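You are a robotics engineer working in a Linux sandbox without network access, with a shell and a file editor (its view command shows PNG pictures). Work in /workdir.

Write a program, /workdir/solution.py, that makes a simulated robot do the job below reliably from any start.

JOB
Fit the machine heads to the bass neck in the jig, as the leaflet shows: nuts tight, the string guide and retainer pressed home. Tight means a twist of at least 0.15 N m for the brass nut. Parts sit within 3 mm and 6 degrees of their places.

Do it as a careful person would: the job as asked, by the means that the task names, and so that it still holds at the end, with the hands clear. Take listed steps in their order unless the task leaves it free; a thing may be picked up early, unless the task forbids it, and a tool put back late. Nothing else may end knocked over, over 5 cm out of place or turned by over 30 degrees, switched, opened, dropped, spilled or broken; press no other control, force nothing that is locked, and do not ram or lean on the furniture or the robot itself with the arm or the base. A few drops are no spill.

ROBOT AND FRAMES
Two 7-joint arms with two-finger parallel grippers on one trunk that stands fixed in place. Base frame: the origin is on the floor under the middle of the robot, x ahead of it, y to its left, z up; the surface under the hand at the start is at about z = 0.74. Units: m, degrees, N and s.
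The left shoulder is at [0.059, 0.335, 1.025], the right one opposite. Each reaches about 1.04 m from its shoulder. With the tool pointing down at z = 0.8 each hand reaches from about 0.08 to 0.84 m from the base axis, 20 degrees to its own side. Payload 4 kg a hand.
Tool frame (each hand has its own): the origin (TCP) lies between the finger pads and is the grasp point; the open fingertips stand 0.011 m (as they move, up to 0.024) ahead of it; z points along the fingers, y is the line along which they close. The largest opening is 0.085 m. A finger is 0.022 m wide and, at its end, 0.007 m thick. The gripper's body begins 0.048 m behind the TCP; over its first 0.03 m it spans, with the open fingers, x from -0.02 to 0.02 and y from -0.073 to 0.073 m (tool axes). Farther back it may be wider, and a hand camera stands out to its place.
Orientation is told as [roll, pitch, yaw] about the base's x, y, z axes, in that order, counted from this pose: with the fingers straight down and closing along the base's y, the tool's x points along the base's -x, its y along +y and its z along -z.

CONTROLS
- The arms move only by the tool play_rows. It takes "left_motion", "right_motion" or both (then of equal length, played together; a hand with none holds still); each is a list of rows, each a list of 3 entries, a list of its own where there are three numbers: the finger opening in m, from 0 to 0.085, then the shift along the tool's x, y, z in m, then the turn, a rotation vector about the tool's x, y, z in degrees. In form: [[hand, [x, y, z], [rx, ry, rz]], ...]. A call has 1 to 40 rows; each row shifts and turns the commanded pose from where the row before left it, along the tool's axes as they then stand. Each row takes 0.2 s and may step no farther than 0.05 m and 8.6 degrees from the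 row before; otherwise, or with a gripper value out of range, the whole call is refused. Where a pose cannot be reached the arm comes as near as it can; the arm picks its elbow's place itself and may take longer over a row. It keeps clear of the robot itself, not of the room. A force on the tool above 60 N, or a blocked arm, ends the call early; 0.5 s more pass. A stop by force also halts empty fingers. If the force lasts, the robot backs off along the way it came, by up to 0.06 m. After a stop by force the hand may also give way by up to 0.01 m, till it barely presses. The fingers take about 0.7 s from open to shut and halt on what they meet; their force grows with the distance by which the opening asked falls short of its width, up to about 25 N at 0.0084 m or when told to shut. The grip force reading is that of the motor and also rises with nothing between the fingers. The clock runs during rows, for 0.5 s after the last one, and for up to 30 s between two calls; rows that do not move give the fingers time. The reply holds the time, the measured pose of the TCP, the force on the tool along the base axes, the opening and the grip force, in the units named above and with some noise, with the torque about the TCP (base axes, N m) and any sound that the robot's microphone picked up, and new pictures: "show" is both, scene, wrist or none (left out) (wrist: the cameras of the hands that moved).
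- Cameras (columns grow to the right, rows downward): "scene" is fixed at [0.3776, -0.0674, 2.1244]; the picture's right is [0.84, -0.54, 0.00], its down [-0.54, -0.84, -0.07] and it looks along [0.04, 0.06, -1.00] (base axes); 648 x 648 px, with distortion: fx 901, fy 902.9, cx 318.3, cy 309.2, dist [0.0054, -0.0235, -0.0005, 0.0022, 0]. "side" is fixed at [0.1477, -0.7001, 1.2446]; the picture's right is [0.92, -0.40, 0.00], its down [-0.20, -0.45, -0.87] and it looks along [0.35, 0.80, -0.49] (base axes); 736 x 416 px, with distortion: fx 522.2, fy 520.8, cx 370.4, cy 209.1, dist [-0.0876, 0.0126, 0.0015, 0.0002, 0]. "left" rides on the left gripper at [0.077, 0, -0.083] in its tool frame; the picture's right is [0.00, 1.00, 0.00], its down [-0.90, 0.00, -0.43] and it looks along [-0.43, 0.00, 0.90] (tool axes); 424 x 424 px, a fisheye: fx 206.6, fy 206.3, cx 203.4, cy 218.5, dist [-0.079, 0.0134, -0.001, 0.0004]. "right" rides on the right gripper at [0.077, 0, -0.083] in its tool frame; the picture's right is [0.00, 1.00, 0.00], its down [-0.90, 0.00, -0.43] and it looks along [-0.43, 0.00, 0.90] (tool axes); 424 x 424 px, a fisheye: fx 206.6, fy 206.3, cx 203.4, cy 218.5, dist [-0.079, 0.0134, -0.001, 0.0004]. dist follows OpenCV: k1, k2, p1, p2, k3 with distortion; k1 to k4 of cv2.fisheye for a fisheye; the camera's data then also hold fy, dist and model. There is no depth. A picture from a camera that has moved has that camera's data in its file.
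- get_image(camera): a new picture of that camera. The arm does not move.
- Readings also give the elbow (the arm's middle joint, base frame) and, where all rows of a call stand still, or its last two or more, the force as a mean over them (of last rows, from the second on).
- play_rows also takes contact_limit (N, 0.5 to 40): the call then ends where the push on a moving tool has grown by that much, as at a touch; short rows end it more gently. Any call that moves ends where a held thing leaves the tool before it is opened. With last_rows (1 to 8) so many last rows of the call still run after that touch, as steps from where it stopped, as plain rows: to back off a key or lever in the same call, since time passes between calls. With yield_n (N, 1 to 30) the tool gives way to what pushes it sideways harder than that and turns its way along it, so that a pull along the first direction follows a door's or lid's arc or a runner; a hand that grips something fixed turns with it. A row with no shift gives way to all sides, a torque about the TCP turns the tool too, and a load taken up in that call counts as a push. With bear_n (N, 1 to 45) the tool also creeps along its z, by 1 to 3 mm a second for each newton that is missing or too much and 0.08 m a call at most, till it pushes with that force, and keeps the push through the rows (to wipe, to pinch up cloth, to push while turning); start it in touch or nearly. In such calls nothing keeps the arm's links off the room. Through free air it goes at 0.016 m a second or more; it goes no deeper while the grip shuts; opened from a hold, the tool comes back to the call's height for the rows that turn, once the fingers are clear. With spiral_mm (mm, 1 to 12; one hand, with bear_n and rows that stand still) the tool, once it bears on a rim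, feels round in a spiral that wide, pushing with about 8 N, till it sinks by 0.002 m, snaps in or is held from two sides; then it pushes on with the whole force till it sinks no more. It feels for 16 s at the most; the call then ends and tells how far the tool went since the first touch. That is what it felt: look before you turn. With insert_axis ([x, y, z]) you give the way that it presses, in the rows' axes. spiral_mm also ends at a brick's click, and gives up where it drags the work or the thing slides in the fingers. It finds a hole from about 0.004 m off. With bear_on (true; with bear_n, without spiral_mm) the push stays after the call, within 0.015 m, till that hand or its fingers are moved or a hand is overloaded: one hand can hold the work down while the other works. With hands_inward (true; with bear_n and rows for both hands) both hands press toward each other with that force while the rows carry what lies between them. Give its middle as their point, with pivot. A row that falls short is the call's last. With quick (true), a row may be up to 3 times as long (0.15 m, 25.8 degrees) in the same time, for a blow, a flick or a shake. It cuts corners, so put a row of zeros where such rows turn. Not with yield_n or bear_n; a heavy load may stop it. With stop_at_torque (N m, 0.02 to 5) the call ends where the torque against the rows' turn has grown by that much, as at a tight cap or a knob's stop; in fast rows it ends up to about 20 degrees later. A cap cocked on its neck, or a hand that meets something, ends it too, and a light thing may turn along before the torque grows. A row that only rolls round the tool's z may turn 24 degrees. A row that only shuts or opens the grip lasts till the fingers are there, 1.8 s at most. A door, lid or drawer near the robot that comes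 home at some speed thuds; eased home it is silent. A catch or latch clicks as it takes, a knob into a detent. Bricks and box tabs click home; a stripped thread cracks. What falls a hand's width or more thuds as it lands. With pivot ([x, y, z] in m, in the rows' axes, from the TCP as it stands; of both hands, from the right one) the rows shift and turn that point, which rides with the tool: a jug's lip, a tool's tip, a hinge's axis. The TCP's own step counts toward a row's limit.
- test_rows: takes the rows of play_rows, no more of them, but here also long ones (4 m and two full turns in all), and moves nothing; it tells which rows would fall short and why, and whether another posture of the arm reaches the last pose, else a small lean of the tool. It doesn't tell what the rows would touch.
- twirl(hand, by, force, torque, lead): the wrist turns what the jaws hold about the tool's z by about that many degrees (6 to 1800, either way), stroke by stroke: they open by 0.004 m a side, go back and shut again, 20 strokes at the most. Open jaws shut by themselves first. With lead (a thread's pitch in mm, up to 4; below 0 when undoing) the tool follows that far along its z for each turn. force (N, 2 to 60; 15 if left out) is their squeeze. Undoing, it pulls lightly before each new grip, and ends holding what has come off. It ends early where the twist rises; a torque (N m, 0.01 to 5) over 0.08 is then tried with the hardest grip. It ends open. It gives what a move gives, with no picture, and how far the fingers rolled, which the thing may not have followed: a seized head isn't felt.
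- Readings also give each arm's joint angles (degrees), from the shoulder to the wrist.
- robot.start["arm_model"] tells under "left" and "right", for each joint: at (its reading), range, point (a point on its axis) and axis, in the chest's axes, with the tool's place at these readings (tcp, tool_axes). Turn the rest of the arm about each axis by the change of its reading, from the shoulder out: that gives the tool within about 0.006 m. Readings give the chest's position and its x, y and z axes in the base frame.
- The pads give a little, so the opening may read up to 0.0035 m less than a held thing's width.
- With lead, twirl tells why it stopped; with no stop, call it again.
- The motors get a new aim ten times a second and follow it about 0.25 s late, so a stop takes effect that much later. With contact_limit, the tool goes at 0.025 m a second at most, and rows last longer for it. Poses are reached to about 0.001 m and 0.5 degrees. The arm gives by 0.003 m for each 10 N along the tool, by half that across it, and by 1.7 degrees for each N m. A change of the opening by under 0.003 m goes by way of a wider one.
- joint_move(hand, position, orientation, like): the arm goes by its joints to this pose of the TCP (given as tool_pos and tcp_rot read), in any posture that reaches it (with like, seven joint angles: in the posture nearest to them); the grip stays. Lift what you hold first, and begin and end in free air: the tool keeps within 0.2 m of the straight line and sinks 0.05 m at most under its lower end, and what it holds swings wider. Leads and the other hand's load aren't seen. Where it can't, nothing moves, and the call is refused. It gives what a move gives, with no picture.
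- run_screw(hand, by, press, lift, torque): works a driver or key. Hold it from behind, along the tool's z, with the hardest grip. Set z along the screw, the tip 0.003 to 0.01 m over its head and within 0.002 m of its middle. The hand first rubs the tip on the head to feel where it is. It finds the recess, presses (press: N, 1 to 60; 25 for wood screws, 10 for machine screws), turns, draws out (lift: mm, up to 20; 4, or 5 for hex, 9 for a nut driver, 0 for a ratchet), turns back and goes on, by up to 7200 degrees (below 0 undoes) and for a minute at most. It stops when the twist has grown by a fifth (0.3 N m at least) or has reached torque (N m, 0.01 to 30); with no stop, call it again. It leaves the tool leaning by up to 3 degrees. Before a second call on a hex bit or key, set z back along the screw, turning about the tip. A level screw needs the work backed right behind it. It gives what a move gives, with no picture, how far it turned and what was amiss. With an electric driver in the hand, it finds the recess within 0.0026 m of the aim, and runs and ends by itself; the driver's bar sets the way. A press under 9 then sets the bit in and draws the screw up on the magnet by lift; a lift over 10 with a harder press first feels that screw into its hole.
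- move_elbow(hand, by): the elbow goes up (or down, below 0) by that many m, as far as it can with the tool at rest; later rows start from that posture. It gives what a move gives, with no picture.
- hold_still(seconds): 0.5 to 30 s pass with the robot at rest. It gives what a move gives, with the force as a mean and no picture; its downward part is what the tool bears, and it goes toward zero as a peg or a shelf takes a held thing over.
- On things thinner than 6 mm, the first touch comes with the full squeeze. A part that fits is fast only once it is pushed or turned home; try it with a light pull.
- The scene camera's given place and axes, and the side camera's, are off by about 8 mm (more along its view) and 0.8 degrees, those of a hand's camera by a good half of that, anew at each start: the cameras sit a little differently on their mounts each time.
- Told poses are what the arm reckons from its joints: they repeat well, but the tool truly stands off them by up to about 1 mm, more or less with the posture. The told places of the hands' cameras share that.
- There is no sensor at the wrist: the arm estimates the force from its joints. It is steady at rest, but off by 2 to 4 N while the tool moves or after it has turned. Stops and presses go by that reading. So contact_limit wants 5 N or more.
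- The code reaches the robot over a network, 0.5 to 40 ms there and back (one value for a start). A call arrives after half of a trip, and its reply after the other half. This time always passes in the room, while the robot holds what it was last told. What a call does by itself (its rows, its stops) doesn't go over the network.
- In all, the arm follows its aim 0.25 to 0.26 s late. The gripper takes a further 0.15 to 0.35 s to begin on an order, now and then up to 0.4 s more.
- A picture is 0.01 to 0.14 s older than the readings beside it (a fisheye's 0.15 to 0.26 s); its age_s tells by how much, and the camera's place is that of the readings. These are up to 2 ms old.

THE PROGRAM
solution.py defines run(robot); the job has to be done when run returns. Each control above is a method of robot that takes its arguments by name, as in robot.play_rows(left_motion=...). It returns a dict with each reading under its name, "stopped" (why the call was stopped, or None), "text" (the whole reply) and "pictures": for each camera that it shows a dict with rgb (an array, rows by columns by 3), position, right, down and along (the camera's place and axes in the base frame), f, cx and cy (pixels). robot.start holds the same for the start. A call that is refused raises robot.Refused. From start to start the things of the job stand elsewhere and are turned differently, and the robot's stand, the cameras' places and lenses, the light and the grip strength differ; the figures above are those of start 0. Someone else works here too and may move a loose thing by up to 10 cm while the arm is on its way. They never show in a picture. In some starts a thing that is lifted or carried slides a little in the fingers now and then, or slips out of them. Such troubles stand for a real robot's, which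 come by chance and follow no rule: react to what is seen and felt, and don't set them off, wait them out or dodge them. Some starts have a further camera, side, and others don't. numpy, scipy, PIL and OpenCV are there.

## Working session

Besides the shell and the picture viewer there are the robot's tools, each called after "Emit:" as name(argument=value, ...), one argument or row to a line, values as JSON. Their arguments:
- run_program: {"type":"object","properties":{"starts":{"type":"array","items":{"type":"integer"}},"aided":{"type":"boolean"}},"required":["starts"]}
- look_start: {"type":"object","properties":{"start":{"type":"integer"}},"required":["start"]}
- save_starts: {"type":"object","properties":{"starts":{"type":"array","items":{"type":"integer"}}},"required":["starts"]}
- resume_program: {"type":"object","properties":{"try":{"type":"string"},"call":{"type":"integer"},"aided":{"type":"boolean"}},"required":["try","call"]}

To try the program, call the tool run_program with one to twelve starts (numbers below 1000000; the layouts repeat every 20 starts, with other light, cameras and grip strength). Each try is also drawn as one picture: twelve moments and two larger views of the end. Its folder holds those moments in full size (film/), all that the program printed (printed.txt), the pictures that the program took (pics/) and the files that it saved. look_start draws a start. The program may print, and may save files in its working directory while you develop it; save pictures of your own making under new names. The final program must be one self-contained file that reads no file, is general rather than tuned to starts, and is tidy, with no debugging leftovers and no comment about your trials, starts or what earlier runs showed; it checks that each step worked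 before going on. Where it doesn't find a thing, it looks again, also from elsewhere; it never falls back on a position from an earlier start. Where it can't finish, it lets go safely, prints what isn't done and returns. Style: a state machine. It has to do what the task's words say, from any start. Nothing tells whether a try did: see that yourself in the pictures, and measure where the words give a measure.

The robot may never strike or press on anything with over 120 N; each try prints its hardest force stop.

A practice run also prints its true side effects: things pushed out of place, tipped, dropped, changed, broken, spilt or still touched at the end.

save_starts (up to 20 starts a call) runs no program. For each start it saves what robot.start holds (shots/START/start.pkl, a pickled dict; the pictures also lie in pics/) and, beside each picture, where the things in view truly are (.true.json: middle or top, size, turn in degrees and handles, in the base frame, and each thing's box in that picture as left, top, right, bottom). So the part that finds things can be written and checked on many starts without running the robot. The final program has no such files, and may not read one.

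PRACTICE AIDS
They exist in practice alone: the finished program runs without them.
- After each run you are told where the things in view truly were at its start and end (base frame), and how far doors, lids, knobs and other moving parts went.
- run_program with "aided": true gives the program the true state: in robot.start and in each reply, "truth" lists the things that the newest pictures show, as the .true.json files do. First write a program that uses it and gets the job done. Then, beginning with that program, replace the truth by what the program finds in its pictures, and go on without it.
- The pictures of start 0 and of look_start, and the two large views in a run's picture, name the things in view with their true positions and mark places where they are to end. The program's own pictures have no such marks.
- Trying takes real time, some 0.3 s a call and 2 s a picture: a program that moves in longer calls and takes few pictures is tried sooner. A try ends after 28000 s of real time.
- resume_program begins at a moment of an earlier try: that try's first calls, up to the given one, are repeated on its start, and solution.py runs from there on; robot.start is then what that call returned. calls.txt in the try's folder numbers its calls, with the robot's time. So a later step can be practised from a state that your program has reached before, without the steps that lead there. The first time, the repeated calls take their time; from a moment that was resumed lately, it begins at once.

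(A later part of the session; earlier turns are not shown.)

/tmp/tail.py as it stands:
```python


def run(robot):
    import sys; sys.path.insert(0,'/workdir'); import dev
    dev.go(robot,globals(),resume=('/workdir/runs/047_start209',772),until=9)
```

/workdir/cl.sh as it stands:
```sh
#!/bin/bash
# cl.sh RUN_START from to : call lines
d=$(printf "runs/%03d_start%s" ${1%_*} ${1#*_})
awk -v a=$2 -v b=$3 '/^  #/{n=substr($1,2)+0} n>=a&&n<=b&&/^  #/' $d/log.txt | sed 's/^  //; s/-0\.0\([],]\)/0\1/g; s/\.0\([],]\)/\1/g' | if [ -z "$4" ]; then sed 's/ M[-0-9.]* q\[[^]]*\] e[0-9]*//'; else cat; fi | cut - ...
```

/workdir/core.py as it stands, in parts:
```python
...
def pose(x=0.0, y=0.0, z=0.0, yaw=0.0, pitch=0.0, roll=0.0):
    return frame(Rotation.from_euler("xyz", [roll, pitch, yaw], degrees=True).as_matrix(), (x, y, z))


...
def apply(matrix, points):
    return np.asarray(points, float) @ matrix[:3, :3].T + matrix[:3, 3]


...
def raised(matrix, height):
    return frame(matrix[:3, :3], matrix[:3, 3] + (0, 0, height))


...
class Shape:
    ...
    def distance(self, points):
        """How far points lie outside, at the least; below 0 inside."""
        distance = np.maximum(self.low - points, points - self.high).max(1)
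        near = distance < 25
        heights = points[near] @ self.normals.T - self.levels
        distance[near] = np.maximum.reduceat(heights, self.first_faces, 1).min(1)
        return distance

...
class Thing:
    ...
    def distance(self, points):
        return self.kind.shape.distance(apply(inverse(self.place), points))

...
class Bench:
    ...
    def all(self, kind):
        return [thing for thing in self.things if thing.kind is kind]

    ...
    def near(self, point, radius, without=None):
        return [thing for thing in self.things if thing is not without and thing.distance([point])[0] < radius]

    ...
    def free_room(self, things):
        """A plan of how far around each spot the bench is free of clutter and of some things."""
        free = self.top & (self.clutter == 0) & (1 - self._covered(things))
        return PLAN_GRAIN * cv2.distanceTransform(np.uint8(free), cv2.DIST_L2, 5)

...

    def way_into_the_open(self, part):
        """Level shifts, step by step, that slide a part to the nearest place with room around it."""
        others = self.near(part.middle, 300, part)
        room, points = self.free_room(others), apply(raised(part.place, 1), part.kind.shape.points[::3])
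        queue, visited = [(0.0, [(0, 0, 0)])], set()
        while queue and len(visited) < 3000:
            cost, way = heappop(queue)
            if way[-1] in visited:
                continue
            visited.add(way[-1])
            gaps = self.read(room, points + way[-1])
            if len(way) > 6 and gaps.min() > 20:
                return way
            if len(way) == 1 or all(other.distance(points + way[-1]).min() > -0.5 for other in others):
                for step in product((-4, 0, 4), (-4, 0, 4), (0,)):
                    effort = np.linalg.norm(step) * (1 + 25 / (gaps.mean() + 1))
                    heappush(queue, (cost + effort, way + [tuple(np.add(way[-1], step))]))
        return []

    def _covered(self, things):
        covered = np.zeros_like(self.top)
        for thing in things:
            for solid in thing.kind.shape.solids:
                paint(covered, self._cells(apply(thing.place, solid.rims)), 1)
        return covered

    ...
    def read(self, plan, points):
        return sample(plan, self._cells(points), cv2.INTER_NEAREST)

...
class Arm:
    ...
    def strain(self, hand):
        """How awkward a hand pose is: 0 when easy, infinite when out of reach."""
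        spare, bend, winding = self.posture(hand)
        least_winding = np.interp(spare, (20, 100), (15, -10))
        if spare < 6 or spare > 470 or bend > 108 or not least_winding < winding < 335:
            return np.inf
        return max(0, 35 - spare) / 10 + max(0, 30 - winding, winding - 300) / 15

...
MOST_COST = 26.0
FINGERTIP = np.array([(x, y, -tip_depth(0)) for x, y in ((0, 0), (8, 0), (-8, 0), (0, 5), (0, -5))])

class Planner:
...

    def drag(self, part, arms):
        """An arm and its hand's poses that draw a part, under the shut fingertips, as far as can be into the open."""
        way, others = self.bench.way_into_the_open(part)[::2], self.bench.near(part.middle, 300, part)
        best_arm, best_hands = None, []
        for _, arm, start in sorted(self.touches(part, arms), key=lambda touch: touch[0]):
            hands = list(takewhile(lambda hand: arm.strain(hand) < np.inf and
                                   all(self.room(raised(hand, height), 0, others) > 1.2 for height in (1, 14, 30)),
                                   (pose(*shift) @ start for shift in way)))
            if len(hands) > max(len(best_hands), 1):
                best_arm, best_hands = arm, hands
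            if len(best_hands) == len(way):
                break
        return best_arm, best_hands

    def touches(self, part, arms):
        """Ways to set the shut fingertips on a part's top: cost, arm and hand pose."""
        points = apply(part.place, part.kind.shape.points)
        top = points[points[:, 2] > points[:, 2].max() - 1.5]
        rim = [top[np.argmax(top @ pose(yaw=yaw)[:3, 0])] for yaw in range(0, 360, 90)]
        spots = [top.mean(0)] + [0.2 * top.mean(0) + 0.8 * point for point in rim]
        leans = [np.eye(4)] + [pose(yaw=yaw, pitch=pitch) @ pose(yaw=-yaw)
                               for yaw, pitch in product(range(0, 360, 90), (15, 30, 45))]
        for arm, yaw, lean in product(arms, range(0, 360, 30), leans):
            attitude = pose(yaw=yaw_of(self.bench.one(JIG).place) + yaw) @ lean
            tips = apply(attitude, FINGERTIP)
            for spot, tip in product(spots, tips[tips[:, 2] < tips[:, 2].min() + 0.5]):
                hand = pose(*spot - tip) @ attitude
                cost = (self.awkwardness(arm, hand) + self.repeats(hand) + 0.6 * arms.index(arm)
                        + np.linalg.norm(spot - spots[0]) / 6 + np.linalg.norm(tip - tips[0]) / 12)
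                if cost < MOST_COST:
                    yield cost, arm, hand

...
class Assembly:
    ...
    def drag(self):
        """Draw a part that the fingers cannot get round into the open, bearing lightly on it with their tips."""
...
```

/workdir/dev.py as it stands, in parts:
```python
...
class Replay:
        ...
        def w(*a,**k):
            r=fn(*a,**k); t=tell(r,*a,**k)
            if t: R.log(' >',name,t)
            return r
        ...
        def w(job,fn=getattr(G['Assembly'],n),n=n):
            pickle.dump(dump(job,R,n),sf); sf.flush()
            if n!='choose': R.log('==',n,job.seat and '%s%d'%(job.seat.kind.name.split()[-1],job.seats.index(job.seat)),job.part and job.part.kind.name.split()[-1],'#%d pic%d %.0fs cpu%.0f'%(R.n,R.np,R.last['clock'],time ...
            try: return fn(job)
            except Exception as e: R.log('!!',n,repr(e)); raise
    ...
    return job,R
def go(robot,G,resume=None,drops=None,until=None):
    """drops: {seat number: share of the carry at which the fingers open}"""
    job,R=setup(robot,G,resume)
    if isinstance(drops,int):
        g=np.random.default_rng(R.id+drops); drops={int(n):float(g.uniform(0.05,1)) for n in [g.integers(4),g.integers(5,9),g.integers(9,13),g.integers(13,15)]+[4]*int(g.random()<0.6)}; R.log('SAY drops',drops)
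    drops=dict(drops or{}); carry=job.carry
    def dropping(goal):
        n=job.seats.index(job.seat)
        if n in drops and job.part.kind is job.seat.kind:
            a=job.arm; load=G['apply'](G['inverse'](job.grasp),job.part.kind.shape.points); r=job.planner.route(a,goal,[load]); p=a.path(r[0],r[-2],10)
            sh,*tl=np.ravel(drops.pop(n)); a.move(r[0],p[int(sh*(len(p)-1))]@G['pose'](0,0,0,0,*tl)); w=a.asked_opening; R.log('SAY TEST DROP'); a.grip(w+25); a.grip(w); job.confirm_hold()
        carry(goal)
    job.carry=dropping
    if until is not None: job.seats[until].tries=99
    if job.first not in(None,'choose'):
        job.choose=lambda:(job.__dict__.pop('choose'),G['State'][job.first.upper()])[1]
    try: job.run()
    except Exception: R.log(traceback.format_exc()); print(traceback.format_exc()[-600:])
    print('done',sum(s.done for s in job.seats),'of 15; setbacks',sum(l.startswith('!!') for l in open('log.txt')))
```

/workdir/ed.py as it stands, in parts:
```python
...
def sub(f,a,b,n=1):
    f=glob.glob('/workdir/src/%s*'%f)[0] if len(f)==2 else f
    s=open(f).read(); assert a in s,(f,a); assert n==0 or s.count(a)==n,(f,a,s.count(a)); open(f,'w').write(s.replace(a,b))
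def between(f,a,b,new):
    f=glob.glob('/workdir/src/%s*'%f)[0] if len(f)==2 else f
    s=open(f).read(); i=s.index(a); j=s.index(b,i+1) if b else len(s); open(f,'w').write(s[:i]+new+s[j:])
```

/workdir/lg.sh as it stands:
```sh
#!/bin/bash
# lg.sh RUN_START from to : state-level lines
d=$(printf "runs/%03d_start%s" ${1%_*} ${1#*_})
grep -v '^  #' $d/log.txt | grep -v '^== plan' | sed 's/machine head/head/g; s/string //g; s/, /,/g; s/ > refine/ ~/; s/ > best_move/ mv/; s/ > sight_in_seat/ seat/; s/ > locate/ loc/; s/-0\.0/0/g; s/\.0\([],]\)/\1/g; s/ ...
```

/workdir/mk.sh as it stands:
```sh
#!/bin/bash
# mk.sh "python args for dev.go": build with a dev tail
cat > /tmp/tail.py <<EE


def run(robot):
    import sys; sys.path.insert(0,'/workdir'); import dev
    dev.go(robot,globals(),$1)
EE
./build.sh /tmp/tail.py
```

```bash
cd /workdir && ./cl.sh 51_209 0 14; ./cl.sh 51_209 31 41;  ./cl.sh 51_209 58 71; ./cl.sh 51_209 88 96; ./lg.sh 51_209 | grep '!!'; ./cl.sh 48_209 0 60 | head -70
```

```text
#1 1399s r drag/move [30] p[528.7,-167.7,81.1] r[-0.1,15.2,-0.1] w0.0/24 F[0,-2,1]
#2 1402s r drag/come_down/feel_to [11, 9] p[528,-167.7,37.9] r[-0.1,15.2,-0.1] w0.0/24 F[0,0,0]
#3 1402s r come_down/home_in/move [2] p[528.1,-167.7,38.1] r[0,15.2,-0.1] w0.0/24 F[0,0,0]
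#4 1403s r come_down/home_in/move [2] p[528.1,-167.7,38.1] r[0,15.2,-0.1] w0.0/24 F[0,0,0]
#5 1404s r come_down/home_in/move [2] p[529.1,-168.7,38.1] r[0.1,14.7,-0.1] w0.0/24 F[0,0,0]
#6 1405s r come_down/home_in/move [2] p[528.9,-167.2,38.2] r[0.1,14.7,-0.1] w0.0/24 F[0,0,0]
#7 1406s r come_down/home_in/move [2] p[529.2,-167.3,38.5] r[0,15.2,-0.1] w0.0/24 F[0,0,0]
#8 1407s r come_down/home_in/move [2] p[528.9,-168.8,38.4] r[0,15.2,-0.1] w0.0/24 F[0,1,0]
#9 1408s r come_down/home_in/move [2] p[528.5,-167.6,38.4] r[0,15.2,-0.1] w0.0/24 F[0,1,0]
#10 1411s r drag/come_down/feel_to [11, 6] p[529,-167.6,26.8] r[0.1,14.8,-0.1] w0.0/24 F[0,-1,0] TOUCH
#11 1411s r drag/ease_off [1] p[528.6,-167.6,26.7] r[0.1,14.7,-0.1] w0.0/30 F[0,0,3]
#12 1413s r drag/feel_to [5, 15] p[532.1,-160.6,25.9] r[0,14.7,-0.2] w0.0/24 F[-1,-2,3]
#13 1414s r drag/feel_to [5, 15] p[536.3,-152.8,25.5] r[0,14.8,-0.2] w0.0/24 F[-2,-3,4]
#14 1416s r drag/withdraw/rise [8] p[535.6,-151.9,105.7] r[0.1,14.7,-0.1] w0.0/24 F[0,0,0]
#31 1461s r drag/move [8] p[527.9,-169,81.5] r[-0.1,-15.2,180] w0.0/31 F[2,2,0]
#32 1464s r drag/come_down/feel_to [11, 9] p[528.4,-169.8,38] r[-0.1,-15.1,180] w0.0/32 F[-1,1,0]
#33 1465s r come_down/home_in/move [2] p[528.6,-169.7,38.5] r[-0.1,-15.1,180] w0.0/31 F[-1,1,0]
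#34 1466s r come_down/home_in/move [2] p[528.6,-169.7,38.4] r[-0.1,-15.1,180] w0.0/31 F[-1,1,0]
#35 1467s r come_down/home_in/move [2] p[528.4,-168.7,38.5] r[-0.1,-15.1,180] w0.0/30 F[-1,0,0]
#36 1468s r come_down/home_in/move [2] p[528.5,-169.2,38.3] r[0.4,-15,179.8] w0.0/31 F[-1,0,0]
#37 1470s r drag/come_down/feel_to [11, 6] p[529.2,-169.1,26.7] r[0.4,-15,179.8] w0.0/30 F[0,0,1] TOUCH
#38 1471s r drag/ease_off [1] p[529.5,-169,26.5] r[0.4,-14.9,179.8] w0.0/30 F[0,0,4]
#39 1472s r drag/feel_to [5, 15] p[536.7,-161.8,25.9] r[0.4,-15,179.8] w0.0/31 F[-2,-2,2]
#40 1474s r drag/feel_to [5, 15] p[537.1,-153.8,25.6] r[0.4,-14.9,179.8] w0.0/31 F[0,-2,3]
#41 1476s r drag/withdraw/rise [8] p[536.7,-153.3,106] r[0.4,-14.9,179.8] w0.0/31 F[0,0,-1]
#58 1523s r drag/move [7] p[528.5,-167.7,81.4] r[0.1,15.1,-0.1] w0.0/24 F[0,-1,1]
#59 1526s r drag/come_down/feel_to [11, 9] p[528.4,-168.4,38.4] r[0.1,15.1,-0.1] w0.0/24 F[-1,1,1]
#60 1527s r come_down/home_in/move [2] p[528.6,-168.4,38.8] r[0.1,15.1,-0.1] w0.0/24 F[-1,1,1]
#61 1528s r come_down/home_in/move [2] p[528.6,-168.4,38.7] r[0.1,15.1,-0.1] w0.0/24 F[-1,1,1]
#62 1528s r come_down/home_in/move [2] p[528.6,-168.4,38.7] r[0.1,15.1,-0.1] w0.0/24 F[-1,1,1]
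#63 1529s r come_down/home_in/move [2] p[528.2,-167.8,38.5] r[-0.4,14.9,-0.2] w0.0/24 F[-1,1,2]
#64 1530s r come_down/home_in/move [2] p[528.3,-167.8,38.4] r[-0.4,15,-0.2] w0.0/24 F[-1,1,2]
#65 1531s r come_down/home_in/move [2] p[528.5,-168.7,38.5] r[0.1,15.1,-0.1] w0.0/24 F[0,1,2]
#66 1532s r come_down/home_in/move [2] p[528,-167.6,38.4] r[0.1,15.1,-0.1] w0.0/24 F[0,1,2]
#67 1535s r drag/come_down/feel_to [11, 6] p[528.7,-168.2,26.6] r[0.1,14.9,-0.1] w0.0/30 F[-1,-2,1] TOUCH
#68 1535s r drag/ease_off [1] p[528.7,-168.2,26.5] r[0.2,14.7,-0.1] w0.0/30 F[0,-2,4]
#69 1537s r drag/feel_to [5, 15] p[535.8,-161.2,25.7] r[0,15,-0.1] w0.0/24 F[-1,-2,2]
#70 1538s r drag/feel_to [5, 15] p[536.5,-153,25.7] r[0,14.8,-0.2] w0.0/24 F[0,-1,3]
#71 1540s r drag/withdraw/rise [8] p[535.7,-152.7,106.1] r[0.1,14.8,-0.1] w0.0/24 F[-1,1,0]
#88 1585s r drag/move [10] p[529,-166.1,81.3] r[-0.2,-15,179.9] w0.0/32 F[1,3,0]
#89 1588s r drag/come_down/feel_to [11, 9] p[528.3,-166.4,38] r[-0.2,-15,179.9] w0.0/32 F[0,0,0]
#90 1589s r come_down/home_in/move [2] p[528.4,-166.3,38.3] r[-0.2,-14.9,179.9] w0.0/32 F[0,0,0]
#91 1590s r come_down/home_in/move [2] p[528.4,-166.2,38.2] r[0.5,-15.3,179.7] w0.0/32 F[0,0,-1]
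#92 1592s r drag/come_down/feel_to [11, 6] p[529.2,-166,27] r[0.5,-15.3,179.7] w0.0/32 F[-2,1,2] TOUCH
#93 1593s r drag/ease_off [1] p[529.6,-165.9,26.8] r[0.5,-15.2,179.7] w0.0/30 F[-2,1,4]
#94 1594s r drag/feel_to [5, 15] p[536.6,-158.3,25.8] r[0,-14.9,179.8] w0.0/32 F[-1,-1,2]
#95 1596s r drag/feel_to [5, 15] p[537.4,-151,25.9] r[0,-14.8,179.8] w0.0/32 F[1,-2,3]
#96 1598s r drag/withdraw/rise [8] p[537.1,-150.3,106.4] r[-0.1,-14.9,179.8] w0.0/32 F[1,0,-2]
!! drag Setback('there is no room to take hold of the washer')
!! drag Setback('there is no room to take hold of the washer')
!! drag Setback('there is no room to take hold of the washer')
!! drag Setback('there is no room to take hold of the washer')
!! drag Setback('there is no room to take hold of the washer')
!! drag Setback('there is no room to take hold of the washer')
!! drag Setback('there is no room to take hold of the washer')
!! drag Setback('there is no room to take hold of the washer')
!! drag Setback('there is no room to take hold of the washer')
#1 1378s r drag/move [30] p[530.4,-169.4,69.3] r[0.1,-0.1,0.4] w0.0/25 F[-1,-2,1]
#2 1379s r drag/home_in/move [2] p[530.2,-169.4,65.3] r[0.1,-0.1,0.3] w0.0/24 F[-1,-2,2]
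#3 1380s r drag/home_in/move [2] p[531.6,-169,65.6] r[0,0.3,-0.2] w0.0/24 F[-1,-2,2]
#4 1381s r drag/home_in/move [2] p[531.4,-169.3,65.5] r[0.1,-0.1,-0.2] w0.0/24 F[-1,-2,1]
#5 1382s r drag/home_in/move [2] p[531.4,-169.1,65.6] r[0.1,-0.1,-0.2] w0.0/25 F[-1,-2,0]
#6 1383s r drag/home_in/move [2] p[530.4,-169.3,65.5] r[0.1,0.2,0.2] w0.0/24 F[-2,-2,0]
#7 1384s r drag/home_in/move [2] p[530.5,-169.4,65.9] r[0.1,0.1,0.2] w0.0/24 F[-2,-2,0]
#8 1385s r drag/home_in/move [2] p[530.5,-169.4,65.9] r[0.1,0.1,0.2] w0.0/24 F[-2,-2,0]
#9 1387s r drag/feel_to [9, 9] p[530.8,-169.6,34.2] r[-0.4,0,0.2] w0.0/24 F[-1,0,-1]
#10 1388s r drag/home_in/move [2] p[531,-169.7,34.5] r[-0.4,-0.1,0.2] w0.0/25 F[-1,0,-1]
#11 1389s r drag/home_in/move [2] p[531.2,-169.9,33.4] r[0.1,0.1,-0.3] w0.0/24 F[0,-1,-1]
#12 1390s r drag/home_in/move [2] p[531.4,-169.9,33.6] r[0.1,0.1,-0.3] w0.0/24 F[0,0,-1]
#13 1391s r drag/home_in/move [2] p[531.1,-168.7,34.8] r[0.1,0,0.2] w0.0/25 F[-1,-1,-1]
#14 1392s r drag/home_in/move [2] p[530.9,-168.7,33.4] r[0.1,0.1,0.2] w0.0/24 F[0,-1,-1]
#15 1392s r drag/home_in/move [2] p[531.3,-169.7,34.7] r[-0.4,-0.1,-0.3] w0.0/24 F[0,0,-1]
#16 1393s r drag/home_in/move [2] p[530.1,-169.1,34.1] r[-0.1,0,0.1] w0.0/24 F[0,0,-1]
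#17 1396s r drag/feel_to [9, 6] p[530.6,-168.8,25.2] r[-0.1,0,0.1] w0.0/30 F[0,-1,1] TOUCH
#18 1399s r drag/feel_to [13, 15] p[531,-139.1,24.9] r[-0.1,0,0.1] w0.0/25 F[1,0,0]
#19 1401s r drag/withdraw/rise [8] p[530.5,-139.4,107.6] r[-0.1,-0.1,0] w0.0/24 F[0,1,-1]
#20 1402s r drag/move [4] p[571.8,-139.5,106.7] r[0,0.1,0.1] w85.0/0 F[0,1,-1]
#21 PIC 0 right drag
#22 PIC 1 right drag/truth
#23 1404s r drag/move [4] p[531,-167.9,70.5] r[0,-0.2,0] w0.0/31 F[0,1,0]
#24 1405s r drag/home_in/move [2] p[531.3,-167.6,65.7] r[0,-0.2,0] w0.0/31 F[1,0,1]
#25 1406s r drag/home_in/move [2] p[531.4,-167.7,65.9] r[0,-0.2,0] w0.0/31 F[1,0,1]
#26 1407s r drag/home_in/move [2] p[530.3,-167.9,66.1] r[-0.1,0.3,0] w0.0/31 F[1,1,0]
#27 1408s r drag/home_in/move [2] p[531.6,-168.5,65.9] r[-0.1,0.3,0] w0.0/31 F[1,1,1]
#28 1408s r drag/home_in/move [2] p[531.1,-168.1,65.6] r[0,-0.2,0] w0.0/31 F[0,1,0]
#29 1411s r drag/feel_to [9, 9] p[531,-168.2,32.7] r[0,-0.1,0] w0.0/31 F[0,-1,0]
#30 1412s r drag/home_in/move [2] p[531.2,-168.3,33.1] r[0,-0.2,0] w0.0/31 F[0,0,0]
#31 1412s r drag/home_in/move [2] p[530.9,-167.2,34.3] r[0,-0.2,0] w0.0/31 F[0,0,0]
#32 1413s r drag/home_in/move [2] p[531.1,-168.4,33.4] r[0,-0.2,0] w0.0/30 F[0,-1,0]
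#33 1414s r drag/home_in/move [2] p[531,-168,33.8] r[0.2,0.2,0] w0.0/31 F[-1,-1,1]
#34 1416s r drag/feel_to [8, 6] p[530.8,-167.8,25.4] r[0.3,0.2,0] w0.0/30 F[0,0,1] TOUCH
#35 1417s r drag/ease_off [1] p[530.8,-167.8,25.4] r[0.2,0.2,0] w0.0/30 F[0,0,3]
#36 1420s r drag/feel_to [11, 15] p[530.5,-143.2,25.3] r[0.2,0.2,0] w0.0/30 F[0,-2,1]
#37 1422s r drag/withdraw/rise [8] p[530.9,-143,106.1] r[0.2,0.2,0] w0.0/30 F[0,0,-2]
#38 1423s r drag/move [4] p[572.4,-142.9,106.3] r[0,0.3,0.1] w85.0/0 F[-1,-1,-2]
#39 PIC 2 right drag
#40 PIC 3 right drag/truth
#41 1426s r drag/move [10] p[412.3,-222,76.7] r[-0.2,0,0] w0.0/32 F[0,1,-2]
#42 1427s r drag/home_in/move [2] p[412.8,-222.1,71.6] r[-0.2,0,0] w0.0/32 F[0,1,-2]
#43 1429s r drag/feel_to [9, 9] p[413.1,-222,40] r[-0.2,0,0.1] w0.0/32 F[1,0,0]
#44 1430s r drag/home_in/move [2] p[413.2,-222,40] r[-0.2,0,0] w0.0/32 F[1,0,0]
#45 1432s r drag/feel_to [9, 6] p[413.6,-222.4,31.9] r[-0.2,0,0] w0.0/30 F[-1,0,0] TOUCH
#46 1435s r drag/feel_to [12, 15] p[398.7,-246.9,32] r[-0.2,0,0] w0.0/32 F[0,-1,0]
#47 1437s r drag/withdraw/rise [7] p[398.1,-247.4,106.6] r[0.3,0,0.1] w0.0/32 F[2,-1,-1]
#48 1438s r drag/move [4] p[450.3,-246.8,107.2] r[-0.4,0,0.1] w85.0/0 F[2,-1,0]
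#49 PIC 4 right drag
#50 PIC 5 right drag/truth
#51 1440s r drag/move [4] p[403.9,-221.7,76.6] r[-0.3,0.1,-0.1] w0.0/33 F[0,-2,0]
#52 1440s r drag/home_in/move [2] p[404.1,-222,72.1] r[-0.2,0.1,-0.1] w0.0/31 F[0,-2,0]
#53 1443s r drag/feel_to [9, 9] p[404.7,-222.1,39.6] r[-0.2,0.1,-0.1] w0.0/32 F[0,1,1]
#54 1444s r drag/home_in/move [2] p[404.9,-222.3,39.9] r[-0.2,0.1,-0.1] w0.0/33 F[0,1,1]
#55 1445s r drag/home_in/move [2] p[404.3,-221.9,39.8] r[0.2,-0.1,0] w0.0/32 F[1,1,0]
#56 1446s r drag/home_in/move [2] p[404.2,-222,39.7] r[0.2,-0.1,-0.1] w0.0/32 F[0,1,0]
#57 1447s r drag/feel_to [8, 6] p[404,-221.8,31.8] r[0.2,-0.1,0] w0.0/30 F[0,0,1] TOUCH
#58 1448s r drag/ease_off [1] p[404,-221.8,31.7] r[0.2,-0.1,-0.1] w0.0/30 F[0,0,3]
#59 1451s r drag/feel_to [13, 15] p[403.7,-251.6,31.9] r[0.2,-0.1,-0.1] w0.0/30 F[0,2,3]
#60 1453s r drag/withdraw/rise [7] p[403.6,-251.8,105.7] r[0.2,-0.2,-0.1] w0.0/32 F[0,-1,0]
```

```bash
cd /workdir && cat src/10_base.py src/15_shape.py src/25_kinds.py
```

```text
"""Fit the machine heads to the bass neck in the jig.

The job runs as a state machine (class Assembly, at the end) in the order of the
leaflet: machine heads, neck, washers, nuts, string guide, string retainer.

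Lengths are in mm and angles in degrees. The bench frame is the base frame with
z = 0 on the bench top. A hand's frame is its tool frame turned so that z points
up the wrist and x away from the camera. Poses are 4 x 4 matrices.
"""
from dataclasses import dataclass
from enum import Enum, auto
from functools import cached_property, lru_cache
from heapq import heappop, heappush
from itertools import product, takewhile

import cv2
import numpy as np
from scipy import ndimage
from scipy.spatial import cKDTree
from scipy.spatial.transform import Rotation

BENCH_ORIGIN = np.array([0.0, 0.0, 740.0])


class Setback(Exception):
    """A step did not work and has to be begun again."""


# ---------------------------------------------------------------- geometry

def pose(x=0.0, y=0.0, z=0.0, yaw=0.0, pitch=0.0, roll=0.0):
    return frame(Rotation.from_euler("xyz", [roll, pitch, yaw], degrees=True).as_matrix(), (x, y, z))


def frame(axes, origin):
    matrix = np.eye(4)
    matrix[:3, :3] = axes
    matrix[:3, 3] = origin
    return matrix


def inverse(matrix):
    return frame(matrix[:3, :3].T, -matrix[:3, :3].T @ matrix[:3, 3])


def apply(matrix, points):
    return np.asarray(points, float) @ matrix[:3, :3].T + matrix[:3, 3]


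def turn(vector):
    """The rotation matrix of a rotation vector in degrees."""
    return cv2.Rodrigues(np.radians(np.asarray(vector, float)))[0]


def turn_vector(axes):
    return Rotation.from_matrix(axes).as_rotvec(degrees=True)


def nudged(matrix, change):
    """The pose shifted by change[:3] and turned in place by change[3:], in the outer frame."""
    return frame(turn(change[3:]) @ matrix[:3, :3], matrix[:3, 3] + change[:3])


def change_between(start, end):
    return np.r_[end[:3, 3] - start[:3, 3], turn_vector(end[:3, :3] @ start[:3, :3].T)]


def raised(matrix, height):
    return frame(matrix[:3, :3], matrix[:3, 3] + (0, 0, height))


def at_height(matrix, z):
    return raised(matrix, z - matrix[2, 3])


def yaw_of(matrix):
    return np.degrees(np.arctan2(matrix[1, 0] - matrix[0, 1], matrix[0, 0] + matrix[1, 1]))


def tilt_of(matrix):
    return np.degrees(np.arccos(np.clip(matrix[2, 2], -1, 1)))


def apart(one, other):
    """The level distance between two poses."""
    return np.linalg.norm(one[:2, 3] - other[:2, 3])


def wrap(angle, period=360.0):
    return (angle + period / 2) % period - period / 2


def unit(vectors):
    return vectors / (np.linalg.norm(vectors, axis=-1, keepdims=True) + 1e-12)


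# ---------------------------------------------------------------- shapes

class Solid:
    """A convex prism: an anticlockwise outline drawn out from z[0] to z[1], in the frame `place`."""

    def __init__(self, outline, z, place=np.eye(4)):
        self.outline, self.z, self.place = np.asarray(outline, float), z, place
        along = unit(np.roll(self.outline, -1, 0) - self.outline)
        self.rims = apply(place, [np.c_[self.outline, np.full(len(along), level)] for level in z])
        self.sides = np.c_[along[:, 1], -along[:, 0], np.zeros(len(along))] @ place[:3, :3].T
        self.ends = np.outer((-1, 1), place[:3, 2])
        self.normals = np.unique(np.r_[self.sides, self.ends, [(0, 0, 1)]], axis=0)
        self.levels = (self.rims @ self.normals.T).max((0, 1))

    def moved(self, matrix):
        return Solid(self.outline, self.z, matrix @ self.place)

    def upper_corners(self, up):
        """The corners of the faces that look upward."""
        sides = self.sides @ up > 0.3
        return self.rims[(self.ends @ up > 0.3)[:, None] | sides | np.roll(sides, 1)]

    def edges(self, outward=1):
        """Each edge as its two ends and the normals of its two faces, as long as the faces are wide."""
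        sides = outward * self.sides
        lengths = np.linalg.norm(np.roll(self.outline, -1, 0) - self.outline, axis=1)
        for i in range(len(sides)):
            yield self.rims[0, i], self.rims[1, i], sides[i - 1] * lengths[i - 1], sides[i] * lengths[i]
            for rim, end in zip(self.rims, self.ends):
                yield rim[i - 1], rim[i], sides[i - 1] * np.ptp(self.z), end * np.ptp(rim @ sides[i - 1])


def block(x, y, z):
    return Solid([(x[0], y[0]), (x[1], y[0]), (x[1], y[1]), (x[0], y[1])], z)


def rod(diameter, z, x=0.0, y=0.0, sides=20):
    angles = (np.arange(sides) + 0.5) * 2 * np.pi / sides
    radius = diameter / 2 / np.cos(np.pi / sides)
    return Solid(np.c_[x + radius * np.cos(angles), y + radius * np.sin(angles)], z)


class Shape:
    """Solids with holes through them, and points all along their edges."""

    def __init__(self, solids, holes=(), spacing=1.5):
        self.solids, self.holes = list(solids), list(holes)
        self.normals = np.concatenate([solid.normals for solid in self.solids])
        self.levels = np.concatenate([solid.levels for solid in self.solids])
        self.first_faces = np.cumsum([0] + [len(solid.levels) for solid in self.solids[:-1]])
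        samples = []
        for solid in self.solids + self.holes:
            for start, end, *faces in solid.edges(-1 if solid in self.holes else 1):
                count = max(1, round(np.linalg.norm(end - start) / spacing))
                sample = np.tile([start, unit(end - start), *faces], (count, 1, 1))
                sample[:, 0] += np.outer((np.arange(count) + 0.5) / count, end - start)
                samples.append(sample)
        samples = np.concatenate(samples)
        self.points, self.tangents, self.faces = samples[:, 0], samples[:, 1], samples[:, 2:]
        self.sharp = unit(self.faces).prod(1).sum(1) < 0.6
        self.low, self.high = self.points.min(0), self.points.max(0)
        self.middle, self.radius = (self.low + self.high) / 2, np.linalg.norm(self.high - self.low) / 2

    def distance(self, points):
        """How far points lie outside, at the least; below 0 inside."""
        distance = np.maximum(self.low - points, points - self.high).max(1)
        near = distance < 25
        heights = points[near] @ self.normals.T - self.levels
        distance[near] = np.maximum.reduceat(heights, self.first_faces, 1).min(1)
        return distance

    def entry(self, starts, ends):
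        """At what share of its length each line from a start to an end enters the shape; infinite if never."""
        outside = starts @ self.normals.T - self.levels + 0.2
        slope = (ends - starts) @ self.normals.T + 1e-9
        shares = -outside / slope
        enter = np.maximum.reduceat(np.where(slope < 0, shares, 0), self.first_faces, 1)
        leave = np.minimum.reduceat(np.where(slope > 0, shares, np.inf), self.first_faces, 1)
        return np.where(enter < leave, enter, np.inf).min(1)

    def edges_seen_from(self, eye):
        """The edge points in sight: their indices, which of them lie on the outline, and the angle in
        radians that the narrower face beside each takes up."""
        rays = eye - self.points
        facing = (self.faces * rays[:, None]).sum(2) / (rays ** 2).sum(1, keepdims=True)
        least, most = facing.min(1), facing.max(1)
        index = np.flatnonzero((most > 0) & ((least <= 0) | self.sharp))
        index = index[self.entry(eye[None], self.points[index]) > 1]
        return index, least[index] <= 0, np.where(self.sharp, np.where(least > 0, least, most), 1)[index]


# ---------------------------------------------------------------- the things of the job

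@dataclass(eq=False)
class Kind:
    """A sort of thing. It is found by the material of its first `marked` solids, on a grid of `grain` mm.
    It looks the same after a turn of `period` about its z. `rests` are the ways it lies by itself when
    not upright, as pitch and roll, and `leans` further ways it may lie against something. `polished` lists
    the solids whose sides mirror the bench, each with how far its upper faces can be trusted not to."""
    name: str
    shape: Shape
    material: str
    marked: int = 1
    grain: float = 1.0
    period: float = 360.0
    rests: tuple = ()
    leans: tuple = ()
    wobble: float = 0.0
    polished: dict = None

    @property
    def small(self):
        return self.shape.radius < 60

    @property
    def sag(self):
        """How much lower than it was gripped it may come to hang, should it slide or tip in the fingers."""
        return max(9.0, self.shape.radius / 8)

    @cached_property
    def marker(self):
        return Shape(self.shape.solids[:self.marked], spacing=3 * self.grain)

    @cached_property
    def attitudes(self):
        """For each way of lying, upright first, the attitudes all round the vertical."""
        step = min(20.0, np.degrees(4.5 * self.grain / self.marker.radius))

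        def all_round(tilt, period):
            yaws = np.arange(0, period - 0.1, period / np.ceil(period / step))
            return [pose(0, 0, 0, yaw, *tilt)[:3, :3] for yaw in yaws]

        return [all_round((0, 0), self.period)] + [all_round(tilt, 360) for tilt in self.rests + self.leans]


POSTS = [(32, 24), (-32, 24), (32, -24), (-32, -24)]
RIBS = [pose(x, -21.5, 17) for x in (-42, 12, 66, 120)]
PLATE_TOP = 12.0
GEARBOX_HEIGHT = 16.0
HEADSTOCK_TOP = 15.0
FRETBOARD_TOP = 25.0
PIN_HOLE_X = 70.0
SLOT_X = 98.4


def neck_section(start, end, z):
    widths = np.interp((start, end), (88, 427), (22.2, 27.6))
    return Solid([(start, -widths[0]), (end, -widths[1]), (end, widths[1]), (start, widths[0])], z)


POCKET_WALL = Solid([(14.45, 12), (18.9, 12), (18.2, 17)], (-14.7, 14.7), pose(roll=90))
JIG = Kind("jig", Shape(
    [block((-67, 78), (-55, 55), (0, PLATE_TOP)), block((78, 300), (-20, 20), (0, PLATE_TOP)),
     block((298, 338), (-32, 32), (0, 28))]
    + [POCKET_WALL.moved(pose(x, y, yaw=yaw)) for x, y in POSTS for yaw in (0, 90, 180, 270)], spacing=3),
    "wood", marked=2, grain=3)
LEAFLET = Kind("leaflet", Shape(
    [block(x, (-210, 210), (-1, 0)).moved(pose(z=1, pitch=-54)) for x in ((0, 40), (0, 327))], spacing=6),
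    "white", grain=5)
BOARD = Kind("washer board", Shape(
    [block((-140, 140), (-40, 40), (0, 10))] + [block((-3, 3), (-17, 17), (-7, 0)).moved(rib) for rib in RIBS],
    spacing=3), "green", grain=3, period=180)
CRADLE = Kind("cradle", Shape(
    [block((-135, 135), (-30, 30), (0, 6))] + [block((x - 15, x + 15), (-30, 30), (0, 22)) for x in (-150, 150)],
    spacing=3), "wood", grain=3, period=180)
NECK_ON_CRADLE = pose(-178.5, 0, 22)
NECK = Kind("neck", Shape(
    [Solid([(-72.5, -32.6), (-68.5, -39.5), (-62, -42), (57.6, -42), (88.6, -23), (88.6, 23), (57.6, 42),
            (-49.5, 42), (-57.6, 39.8), (-64.6, 33.3), (-67.8, 24.5)], (0, HEADSTOCK_TOP)),
     neck_section(86, 427, (0, 19)), neck_section(90, 95.3, (5, FRETBOARD_TOP)),
     neck_section(101.5, 427, (5, FRETBOARD_TOP))],
    [rod(14.7, (0, HEADSTOCK_TOP), x, y) for x, y in POSTS] + [rod(4.1, (5, HEADSTOCK_TOP), PIN_HOLE_X)]
    + [rod(6.2, (20, FRETBOARD_TOP), x) for x in (172.9, 223.2, 268, 307.9, 359.8, 403.4)], spacing=3),
    "wood", grain=2, wobble=4)
HEAD = Kind("machine head", Shape(
    [block((-13.5, 13.5), (-13.5, 13.5), (0, 14.3)), rod(13.6, (10, 40.8)),
     Solid([(34.2, -4.3), (40.2, -12.7), (53.9, -14.5), (58, -11.8), (57.8, 9.4), (51.9, 14.2), (40.2, 12.7),
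            (34.2, 4.3)], (7.9, 11.8)),
     rod(4, (10, 38), sides=12).moved(pose(z=9.9, pitch=90)), rod(10, (30, 59.2))]),
    "steel", marked=4, grain=1.5, rests=((0, 90), (0, -90), (-90, 0), (0, 102), (0, -102), (-102, 0), (138, 0)),
    leans=((22, 0), (-25, 0), (0, 28), (0, -28), (0, 58), (0, -58), (-58, 0)), wobble=8, polished={0: 1, 2: 0.3, 3: 1})
COCKED_IN_POCKET = [pose(yaw=yaw) @ pose(-3, 0, 3, 0, 12) @ pose(yaw=-yaw) for yaw in range(0, 360, 90)]
THREAD = np.array([(0, 0, z) for z in range(18, 39, 4)])
WASHER = Kind("washer", Shape([rod(25, (0, 2))], [rod(14.2, (0, 2))]), "steel", period=1,
              leans=((25, 0), (50, 0), (75, 0)), wobble=8)
NUT = Kind("nut", Shape([rod(21.2, (0, 8), sides=6)], [rod(13.9, (0, 8))], spacing=1), "brass", period=60,
           rests=((90, 0),), leans=((30, 0), (0, 30), (55, 0), (0, 55)), wobble=10)
GUIDE = Kind("string guide", Shape([block((-2.8, 2.8), (-22.2, 22.2), (0, 10.3))], spacing=1), "white", period=180,
             rests=((90, 0),), wobble=6)
NOTCHES = np.array(list(product((-1.5, 0, 1.5), (-16.5, -5.5, 5.5, 16.5), (9.6,))))
RETAINER = Kind("string retainer", Shape([rod(16.6, (12, 19)), rod(9, (8.3, 14)), rod(4, (0, 10), sides=12)]),
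                "black", marked=2, period=1, rests=((59, 0), (90, 0), (180, 0)), wobble=8)


@dataclass(eq=False)
class Thing:
    kind: Kind
    place: np.ndarray

    @property
    def middle(self):
        return apply(self.place, self.kind.marker.middle)

    def distance(self, points):
        return self.kind.shape.distance(apply(inverse(self.place), points))

    def gap_to(self, other):
        """How far apart two things look from above."""
        pairs = [[apply(thing.place, thing.kind.shape.points)[:, :2], thing] for thing in (self, other)]
        if any(thing.tops(spots).any() for (spots, _), (_, thing) in zip(pairs, pairs[::-1])):
            return 0.0
        return cKDTree(pairs[0][0]).query(pairs[1][0])[0].min()

    def hides(self, eye, points):
        own = inverse(self.place)
        return self.kind.shape.entry(apply(own, [eye]), apply(own, points)) < 1

    def tops(self, spots):
        """Its height over spots on the bench; 0 beside it."""
        ends = [apply(inverse(self.place), np.c_[spots, np.full(len(spots), z)]) for z in (300, 0)]
        return np.maximum(300.2 - 300 * self.kind.shape.entry(*ends), 0)
```

```bash
cd /workdir && cat ed.py chain2.py; grep -n "def gripper_shape" -A28 src/*.py; grep -n "def tip_depth" -A6 src/*.py
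```

```text
import glob
def sub(f,a,b,n=1):
    f=glob.glob('/workdir/src/%s*'%f)[0] if len(f)==2 else f
    s=open(f).read(); assert a in s,(f,a); assert n==0 or s.count(a)==n,(f,a,s.count(a)); open(f,'w').write(s.replace(a,b))
def between(f,a,b,new):
    f=glob.glob('/workdir/src/%s*'%f)[0] if len(f)==2 else f
    s=open(f).read(); i=s.index(a); j=s.index(b,i+1) if b else len(s); open(f,'w').write(s[:i]+new+s[j:])
import sys; sys.path.insert(0,'/workdir')
from off import *
import dev,core,glob
for f in sorted(glob.glob('v/chain_*'))[int(sys.argv[1])::2]:
    d,S,P,_=pickle.load(open(f,'rb'))
    j=Assembly(dev.Replay(d)); dev.restore(j,S,vars(core)); b=j.bench; c=b.one(CRADLE); c.place=at_height(c.place,22)@inverse(NECK_ON_CRADLE)
    part=j.part; part.place=P; pl=j.planner; t=time.time(); w=b.way_into_the_open(part); t1=time.time()-t
    arm,hands=pl.drag(part,j.arms); J=inverse(b.one(JIG).place)
    print(f[8:-4],part.kind.name[-6:],round(tilt_of(P)),apply(J,part.middle)[:2].round(),'->',len(w) and apply(J,part.middle+w[-1])[:2].round(),len(hands),'of',len(w[::2]),hands and (arm.name[0],round(tilt_of(hands[0]))),'%.0fs %.0fs'%(t1,time.time()-t),flush=True)
src/20_view.py:26:def gripper_shape(opening):
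src/20_view.py-27-    return Shape(finger_solids(opening) + PALM + WRIST, spacing=3)
src/20_view.py-28-
src/20_view.py-29-
src/20_view.py-30-# ---------------------------------------------------------------- pictures
src/20_view.py-31-
src/20_view.py-32-# Brightness, redness and yellowness: log ratios to the bench's own colour in the same picture.
src/20_view.py-33-MATERIALS = {
src/20_view.py-34-    "bench": ((-0.7, 0.35), (-0.08, 0.08), (-0.14, 0.14)),
src/20_view.py-35-    "wood": ((0.4, 9), (-0.22, 0.16), (0.14, 0.52)),
src/20_view.py-36-    "green": ((-0.6, 0.7), (-9, -0.38), (-0.2, 0.2)),
src/20_view.py-37-    "brass": ((-1.3, 9), (-0.28, 0.3), (0.52, 9)),
src/20_view.py-38-    "steel": ((-0.1, 9), (-0.32, -0.07), (-0.3, 0.21)),
src/20_view.py-39-    "mirror": ((-9, 9), (-0.36, 0.14), (-0.4, 0.42)),
src/20_view.py-40-    "white": ((0.6, 9), (-0.32, -0.1), (-0.2, 0.2)),
src/20_view.py-41-    "black": ((-9, -1.2), (-0.4, 0.3), (-9, 0.2)),
src/20_view.py-42-    "gloss": ((-9, 0.35), (-0.38, -0.02), (-9, -0.19)),
src/20_view.py-43-}
src/20_view.py-44-COLOUR_BLUR = np.array([0.25, 0.07, 0.1], np.float32)
src/20_view.py-45-BENCH_COLOUR = ((3.6, 4.8), (0.12, 0.36), (0.9, 1.27))
src/20_view.py-46-
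src/20_view.py-47-
src/20_view.py-48-def told_camera_pose(picture):
src/20_view.py-49-    u, _, vt = np.linalg.svd(np.stack([picture["right"], picture["down"], picture["along"]], 1))
src/20_view.py-50-    return frame(u @ vt, np.asarray(picture["position"]) * 1000 - BENCH_ORIGIN)
src/20_view.py-51-
src/20_view.py-52-
src/20_view.py-53-def sample(image, pixels, interpolation=cv2.INTER_LINEAR):
src/20_view.py-54-    pixels = np.asarray(pixels, np.float32)
src/20_view.py:7:def tip_depth(opening):
src/20_view.py-8-    """How far the fingertips stand below the hand's origin; they swing on links of 57 mm."""
src/20_view.py-9-    return np.sqrt(57.15 ** 2 - (opening / 2 - 5.5) ** 2) - 32.95
src/20_view.py-10-
src/20_view.py-11-
src/20_view.py-12-def finger_solids(opening):
src/20_view.py-13-    inner, tip = opening / 2, -tip_depth(opening)
```

```bash
cd /workdir && cat > /tmp/e.py <<'EOF'
from ed import *
between('40','    def way_into_the_open','    def _covered','''    def way_into_the_open(self, part, passable):
        """Level shifts, step by step and all passable, that slide a part to the nearest place with room around it."""
        others = self.near(part.middle, 300, part)
        room, points = self.free_room(others), apply(raised(part.place, 1), part.kind.shape.points[::3])
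        queue, visited = [(0.0, [(0, 0, 0)])], set()
        while queue and len(visited) < 1500:
            cost, way = heappop(queue)
            if way[-1] in visited:
                continue
            visited.add(way[-1])
            moved = points + way[-1]
            blocked = len(way) > 1 and any(other.distance(moved).min() < -0.5 for other in others)
            if blocked or not self.read(self.top, moved).all() or not passable(way[-1]):
                continue
            gaps = self.read(room, moved)
            if len(way) > 6 and gaps.min() > 20:
                return way
            for step in product((-4, 0, 4), (-4, 0, 4), (0,)):
                effort = np.linalg.norm(step) * (1 + 25 / (gaps.mean() + 1))
                heappush(queue, (cost + effort, way + [tuple(np.add(way[-1], step))]))
        return []

''')
between('60','    def drag(','    def touches','''    def drag(self, part, arms):
        """An arm and its hand's poses that draw a part, under the shut fingertips, into the open."""
        others, dead_ends = self.bench.near(part.middle, 300, part), 0

        def passable(shift):
            hand = pose(*shift) @ start
            return arm.strain(hand) < np.inf and all(self.room(raised(hand, z), 0, others) > 1.2 for z in (1, 14, 30))

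        for _, arm, start in sorted(self.touches(part, arms), key=lambda touch: touch[0]):
            if dead_ends < 25 and passable((0, 0, 0)):
                way = self.bench.way_into_the_open(part, passable)
                if way:
                    return arm, [pose(*shift) @ start for shift in way[::2]]
                dead_ends += 1
        return None, []

''')
sub('60','((0, 0), (8, 0), (-8, 0), (0, 5), (0, -5))','((0, 0), (10, 0), (-10, 0), (0, 5), (0, -5))')
sub('60','[0.2 * top.mean(0) + 0.8 * point for point in rim]','[0.25 * top.mean(0) + 0.75 * point for point in rim]')
sub('10','from itertools import product, takewhile','from itertools import product')
sub('chain2.py','w=b.way_into_the_open(part); ','')
sub('chain2.py',"len(w) and apply(J,part.middle+w[-1])[:2].round(),len(hands),'of',len(w[::2]),","hands and (J@hands[-1])[:2,3].round(),len(hands),")
EOF
python3 - < /tmp/e.py; sed -n 1,27p src/20_view.py; ./build.sh; (timeout 550 python3 chain2.py 0 > /tmp/c0.txt 2>&1 &  timeout 550 python3 chain2.py 1 > /tmp/c1.txt 2>&1; wait); cat /tmp/c0.txt /tmp/c1.txt
```

```text
# ---------------------------------------------------------------- the gripper's shape

WIDE_OPEN = 85.0
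CAMERA_IN_HAND = np.array([-77.0, 0.0, 83.0])


def tip_depth(opening):
    """How far the fingertips stand below the hand's origin; they swing on links of 57 mm."""
    return np.sqrt(57.15 ** 2 - (opening / 2 - 5.5) ** 2) - 32.95


def finger_solids(opening):
    inner, tip = opening / 2, -tip_depth(opening)
    one = [block((-11, 11), (inner, inner + 7.5), (tip, tip + 18)),
           block((-11, 11), (inner, inner + 14), (tip + 18, tip + 38)),
           block((-19.5, 19.5), (inner + 1, inner + 14), (tip + 38, tip + 60)),
           block((-14, 14), (inner + 14, inner + 32), (tip + 43, 60))]
    return one + [solid.moved(pose(yaw=180)) for solid in one]


PALM = [block((-20, 20), (-66, 66), (48, 90)), block((-38, 38), (-42, 42), (62, 140))]
WRIST = [block((-102, -55), (-18, 18), (72, 125)), block((-100, 47), (-47, 47), (140, 230))]


@lru_cache(maxsize=None)
def gripper_shape(opening):
    return Shape(finger_solids(opening) + PALM + WRIST, spacing=3)
1_35  guide 0 [67. 64.] -> [91. 85.] 4 ('r', 0) 0s 1s
1_4  guide 90 [-138.  175.] -> [-162.  175.] 4 ('l', 0) 0s 1s
2_18 tainer 180 [143. -35.] -> [143. -61.] 4 ('r', 0) 0s 1s
2_31 tainer 59 [243. -32.] -> [243. -66.] 4 ('r', 0) 0s 1s
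2_40 tainer 0 [99. 34.] -> [111.  68.] 4 ('l', 0) 0s 1s
3_1 washer 0 [123.  42.] -> [] 0 [] 0s 3s
3_13 washer 0 [140.  59.] -> [116.  59.] 4 ('r', 0) 0s 1s
3_2 washer 0 [97. 52.] -> [105.  76.] 4 ('r', 0) 0s 1s
3_4 washer 0 [ 97. -41.] -> [ 93. -99.] 7 ('r', 0) 0s 2s
3_8 washer 0 [122.  34.] -> [ 34. 124.] 12 ('r', 0) 0s 4s
4_19 nut 90 [ 99. -28.] -> [115. -62.] 4 ('r', 0) 0s 1s
4_27 nut 90 [225.  34.] -> [ 44. 127.] 24 ('r', 0) 0s 7s
4_4 nut 0 [101.  34.] -> [101.  84.] 6 ('l', 0) 0s 2s
1_39  guide 0 [55. 74.] -> [76. 98.] 4 ('l', 0) 0s 1s
1_53  guide 180 [-37.  62.] -> [-71. 110.] 6 ('l', 0) 0s 2s
2_24  guide 0 [95. 51.] -> [95. 75.] 4 ('r', 0) 0s 1s
2_32 tainer 180 [123. -29.] -> [123. -63.] 4 ('l', 0) 0s 1s
2_58  guide 180 [-92.  -3.] -> [-116.   -3.] 4 ('l', 0) 0s 1s
3_10 washer 0 [135.  44.] -> [ 39. 116.] 13 ('r', 0) 0s 3s
3_14 washer 0 [114.  34.] -> [] 0 [] 0s 2s
3_3 washer 0 [144. 137.] -> [128. 112.] 4 ('r', 15) 0s 1s
3_6 washer 0 [113.  40.] -> [101.  90.] 6 ('r', 0) 0s 2s
4_12 nut 90 [326.  42.] -> [134.  59.] 25 ('r', 0) 0s 2s
4_2 nut 0 [93. 35.] -> [101.  85.] 6 ('r', 0) 0s 2s
4_34 nut 0 [52. 72.] -> [81. 96.] 4 ('r', 0) 0s 1s
4_8 nut 0 [-15.  70.] -> [  5. 113.] 6 ('r', 0) 0s 2s
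```

```bash
cd /workdir && python3 - <<'EOF'
from ed import *
sub('dev.py','def go(robot,G,resume=None,drops=None,until=None):','def go(robot,G,resume=None,drops=None,until=None,tries=None):')
sub('dev.py','    if until is not None:','    if tries: G["MOST_TRIES"]=job.seat.tries+tries\n    if until is not None:')
EOF
./mk.sh "resume=('/workdir/runs/047_start209',772),until=8,tries=6"
```

```text
(no output)
```

Emit:
resume_program(
  try="047_start209",
  call=772,
  aided=true,
)

```text
start 209: the program ran to its end; ended at 1541 s after 90 calls; force stops 0; side effects: none; picture: runs/052_start209/film.png
truly, at the start (base frame, m): machine head middle [0.34, 0.171, 0.77], turned -96.0 degrees; machine head middle [0.438, 0.141, 0.77], turned 173.0 degrees; machine head middle [0.504, 0.207, 0.77], turned 11.0 degrees; machine head middle [0.617, 0.216, 0.77], turned -115.0 degrees; bass neck middle [0.317, -0.224, 0.774], turned -92.0 degrees; washer middle [0.606, -0.17, 0.758], turned -90.0 degrees; washer middle [0.606, -0.224, 0.758], turned -90.0 degrees; washer middle [0.606, -0.278, 0.758], turned -90.0 degrees; washer middle [0.606, -0.332, 0.758], turned -90.0 degrees; brass nut middle [0.564, -0.101, 0.744], turned -109.0 degrees; brass nut middle [0.649, -0.463, 0.744], turned 143.0 degrees; brass nut middle [0.416, -0.418, 0.744], turned 91.0 degrees; brass nut middle [0.413, -0.222, 0.744], turned 8.0 degrees; white string guide middle [0.394, 0.019, 0.745], turned -165.0 degrees; black string retainer middle [0.461, -0.409, 0.75], turned 121.0 degrees; cork neck cradle middle [0.317, -0.223, 0.751], turned -92.0 degrees
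truly, at the end (base frame, m): machine head middle [0.439, 0.015, 0.782], turned -89.0 degrees; machine head middle [0.531, -0.049, 0.782], turned 90.0 degrees; machine head middle [0.531, 0.015, 0.782], turned 90.0 degrees; machine head middle [0.439, -0.049, 0.782], turned -90.0 degrees; bass neck middle [0.485, -0.196, 0.78], turned -90.0 degrees; washer middle [0.509, -0.049, 0.784], turned -63.0 degrees; washer middle [0.509, 0.015, 0.784], turned -63.0 degrees; washer middle [0.461, -0.049, 0.784], turned 143.0 degrees; washer middle [0.606, -0.332, 0.758], turned -90.0 degrees; brass nut middle [0.564, -0.101, 0.744], turned -109.0 degrees; brass nut middle [0.649, -0.463, 0.744], turned 143.0 degrees; brass nut middle [0.416, -0.418, 0.744], turned 91.0 degrees; brass nut middle [0.413, -0.222, 0.744], turned 8.0 degrees; white string guide middle [0.371, 0.091, 0.745], turned -180.0 degrees; black string retainer middle [0.428, -0.166, 0.747], turned -49.0 degrees; black power plug middle [0.462, 0.518, 0.746], turned -90.0 degrees
done 8 of 15; setbacks 1
```

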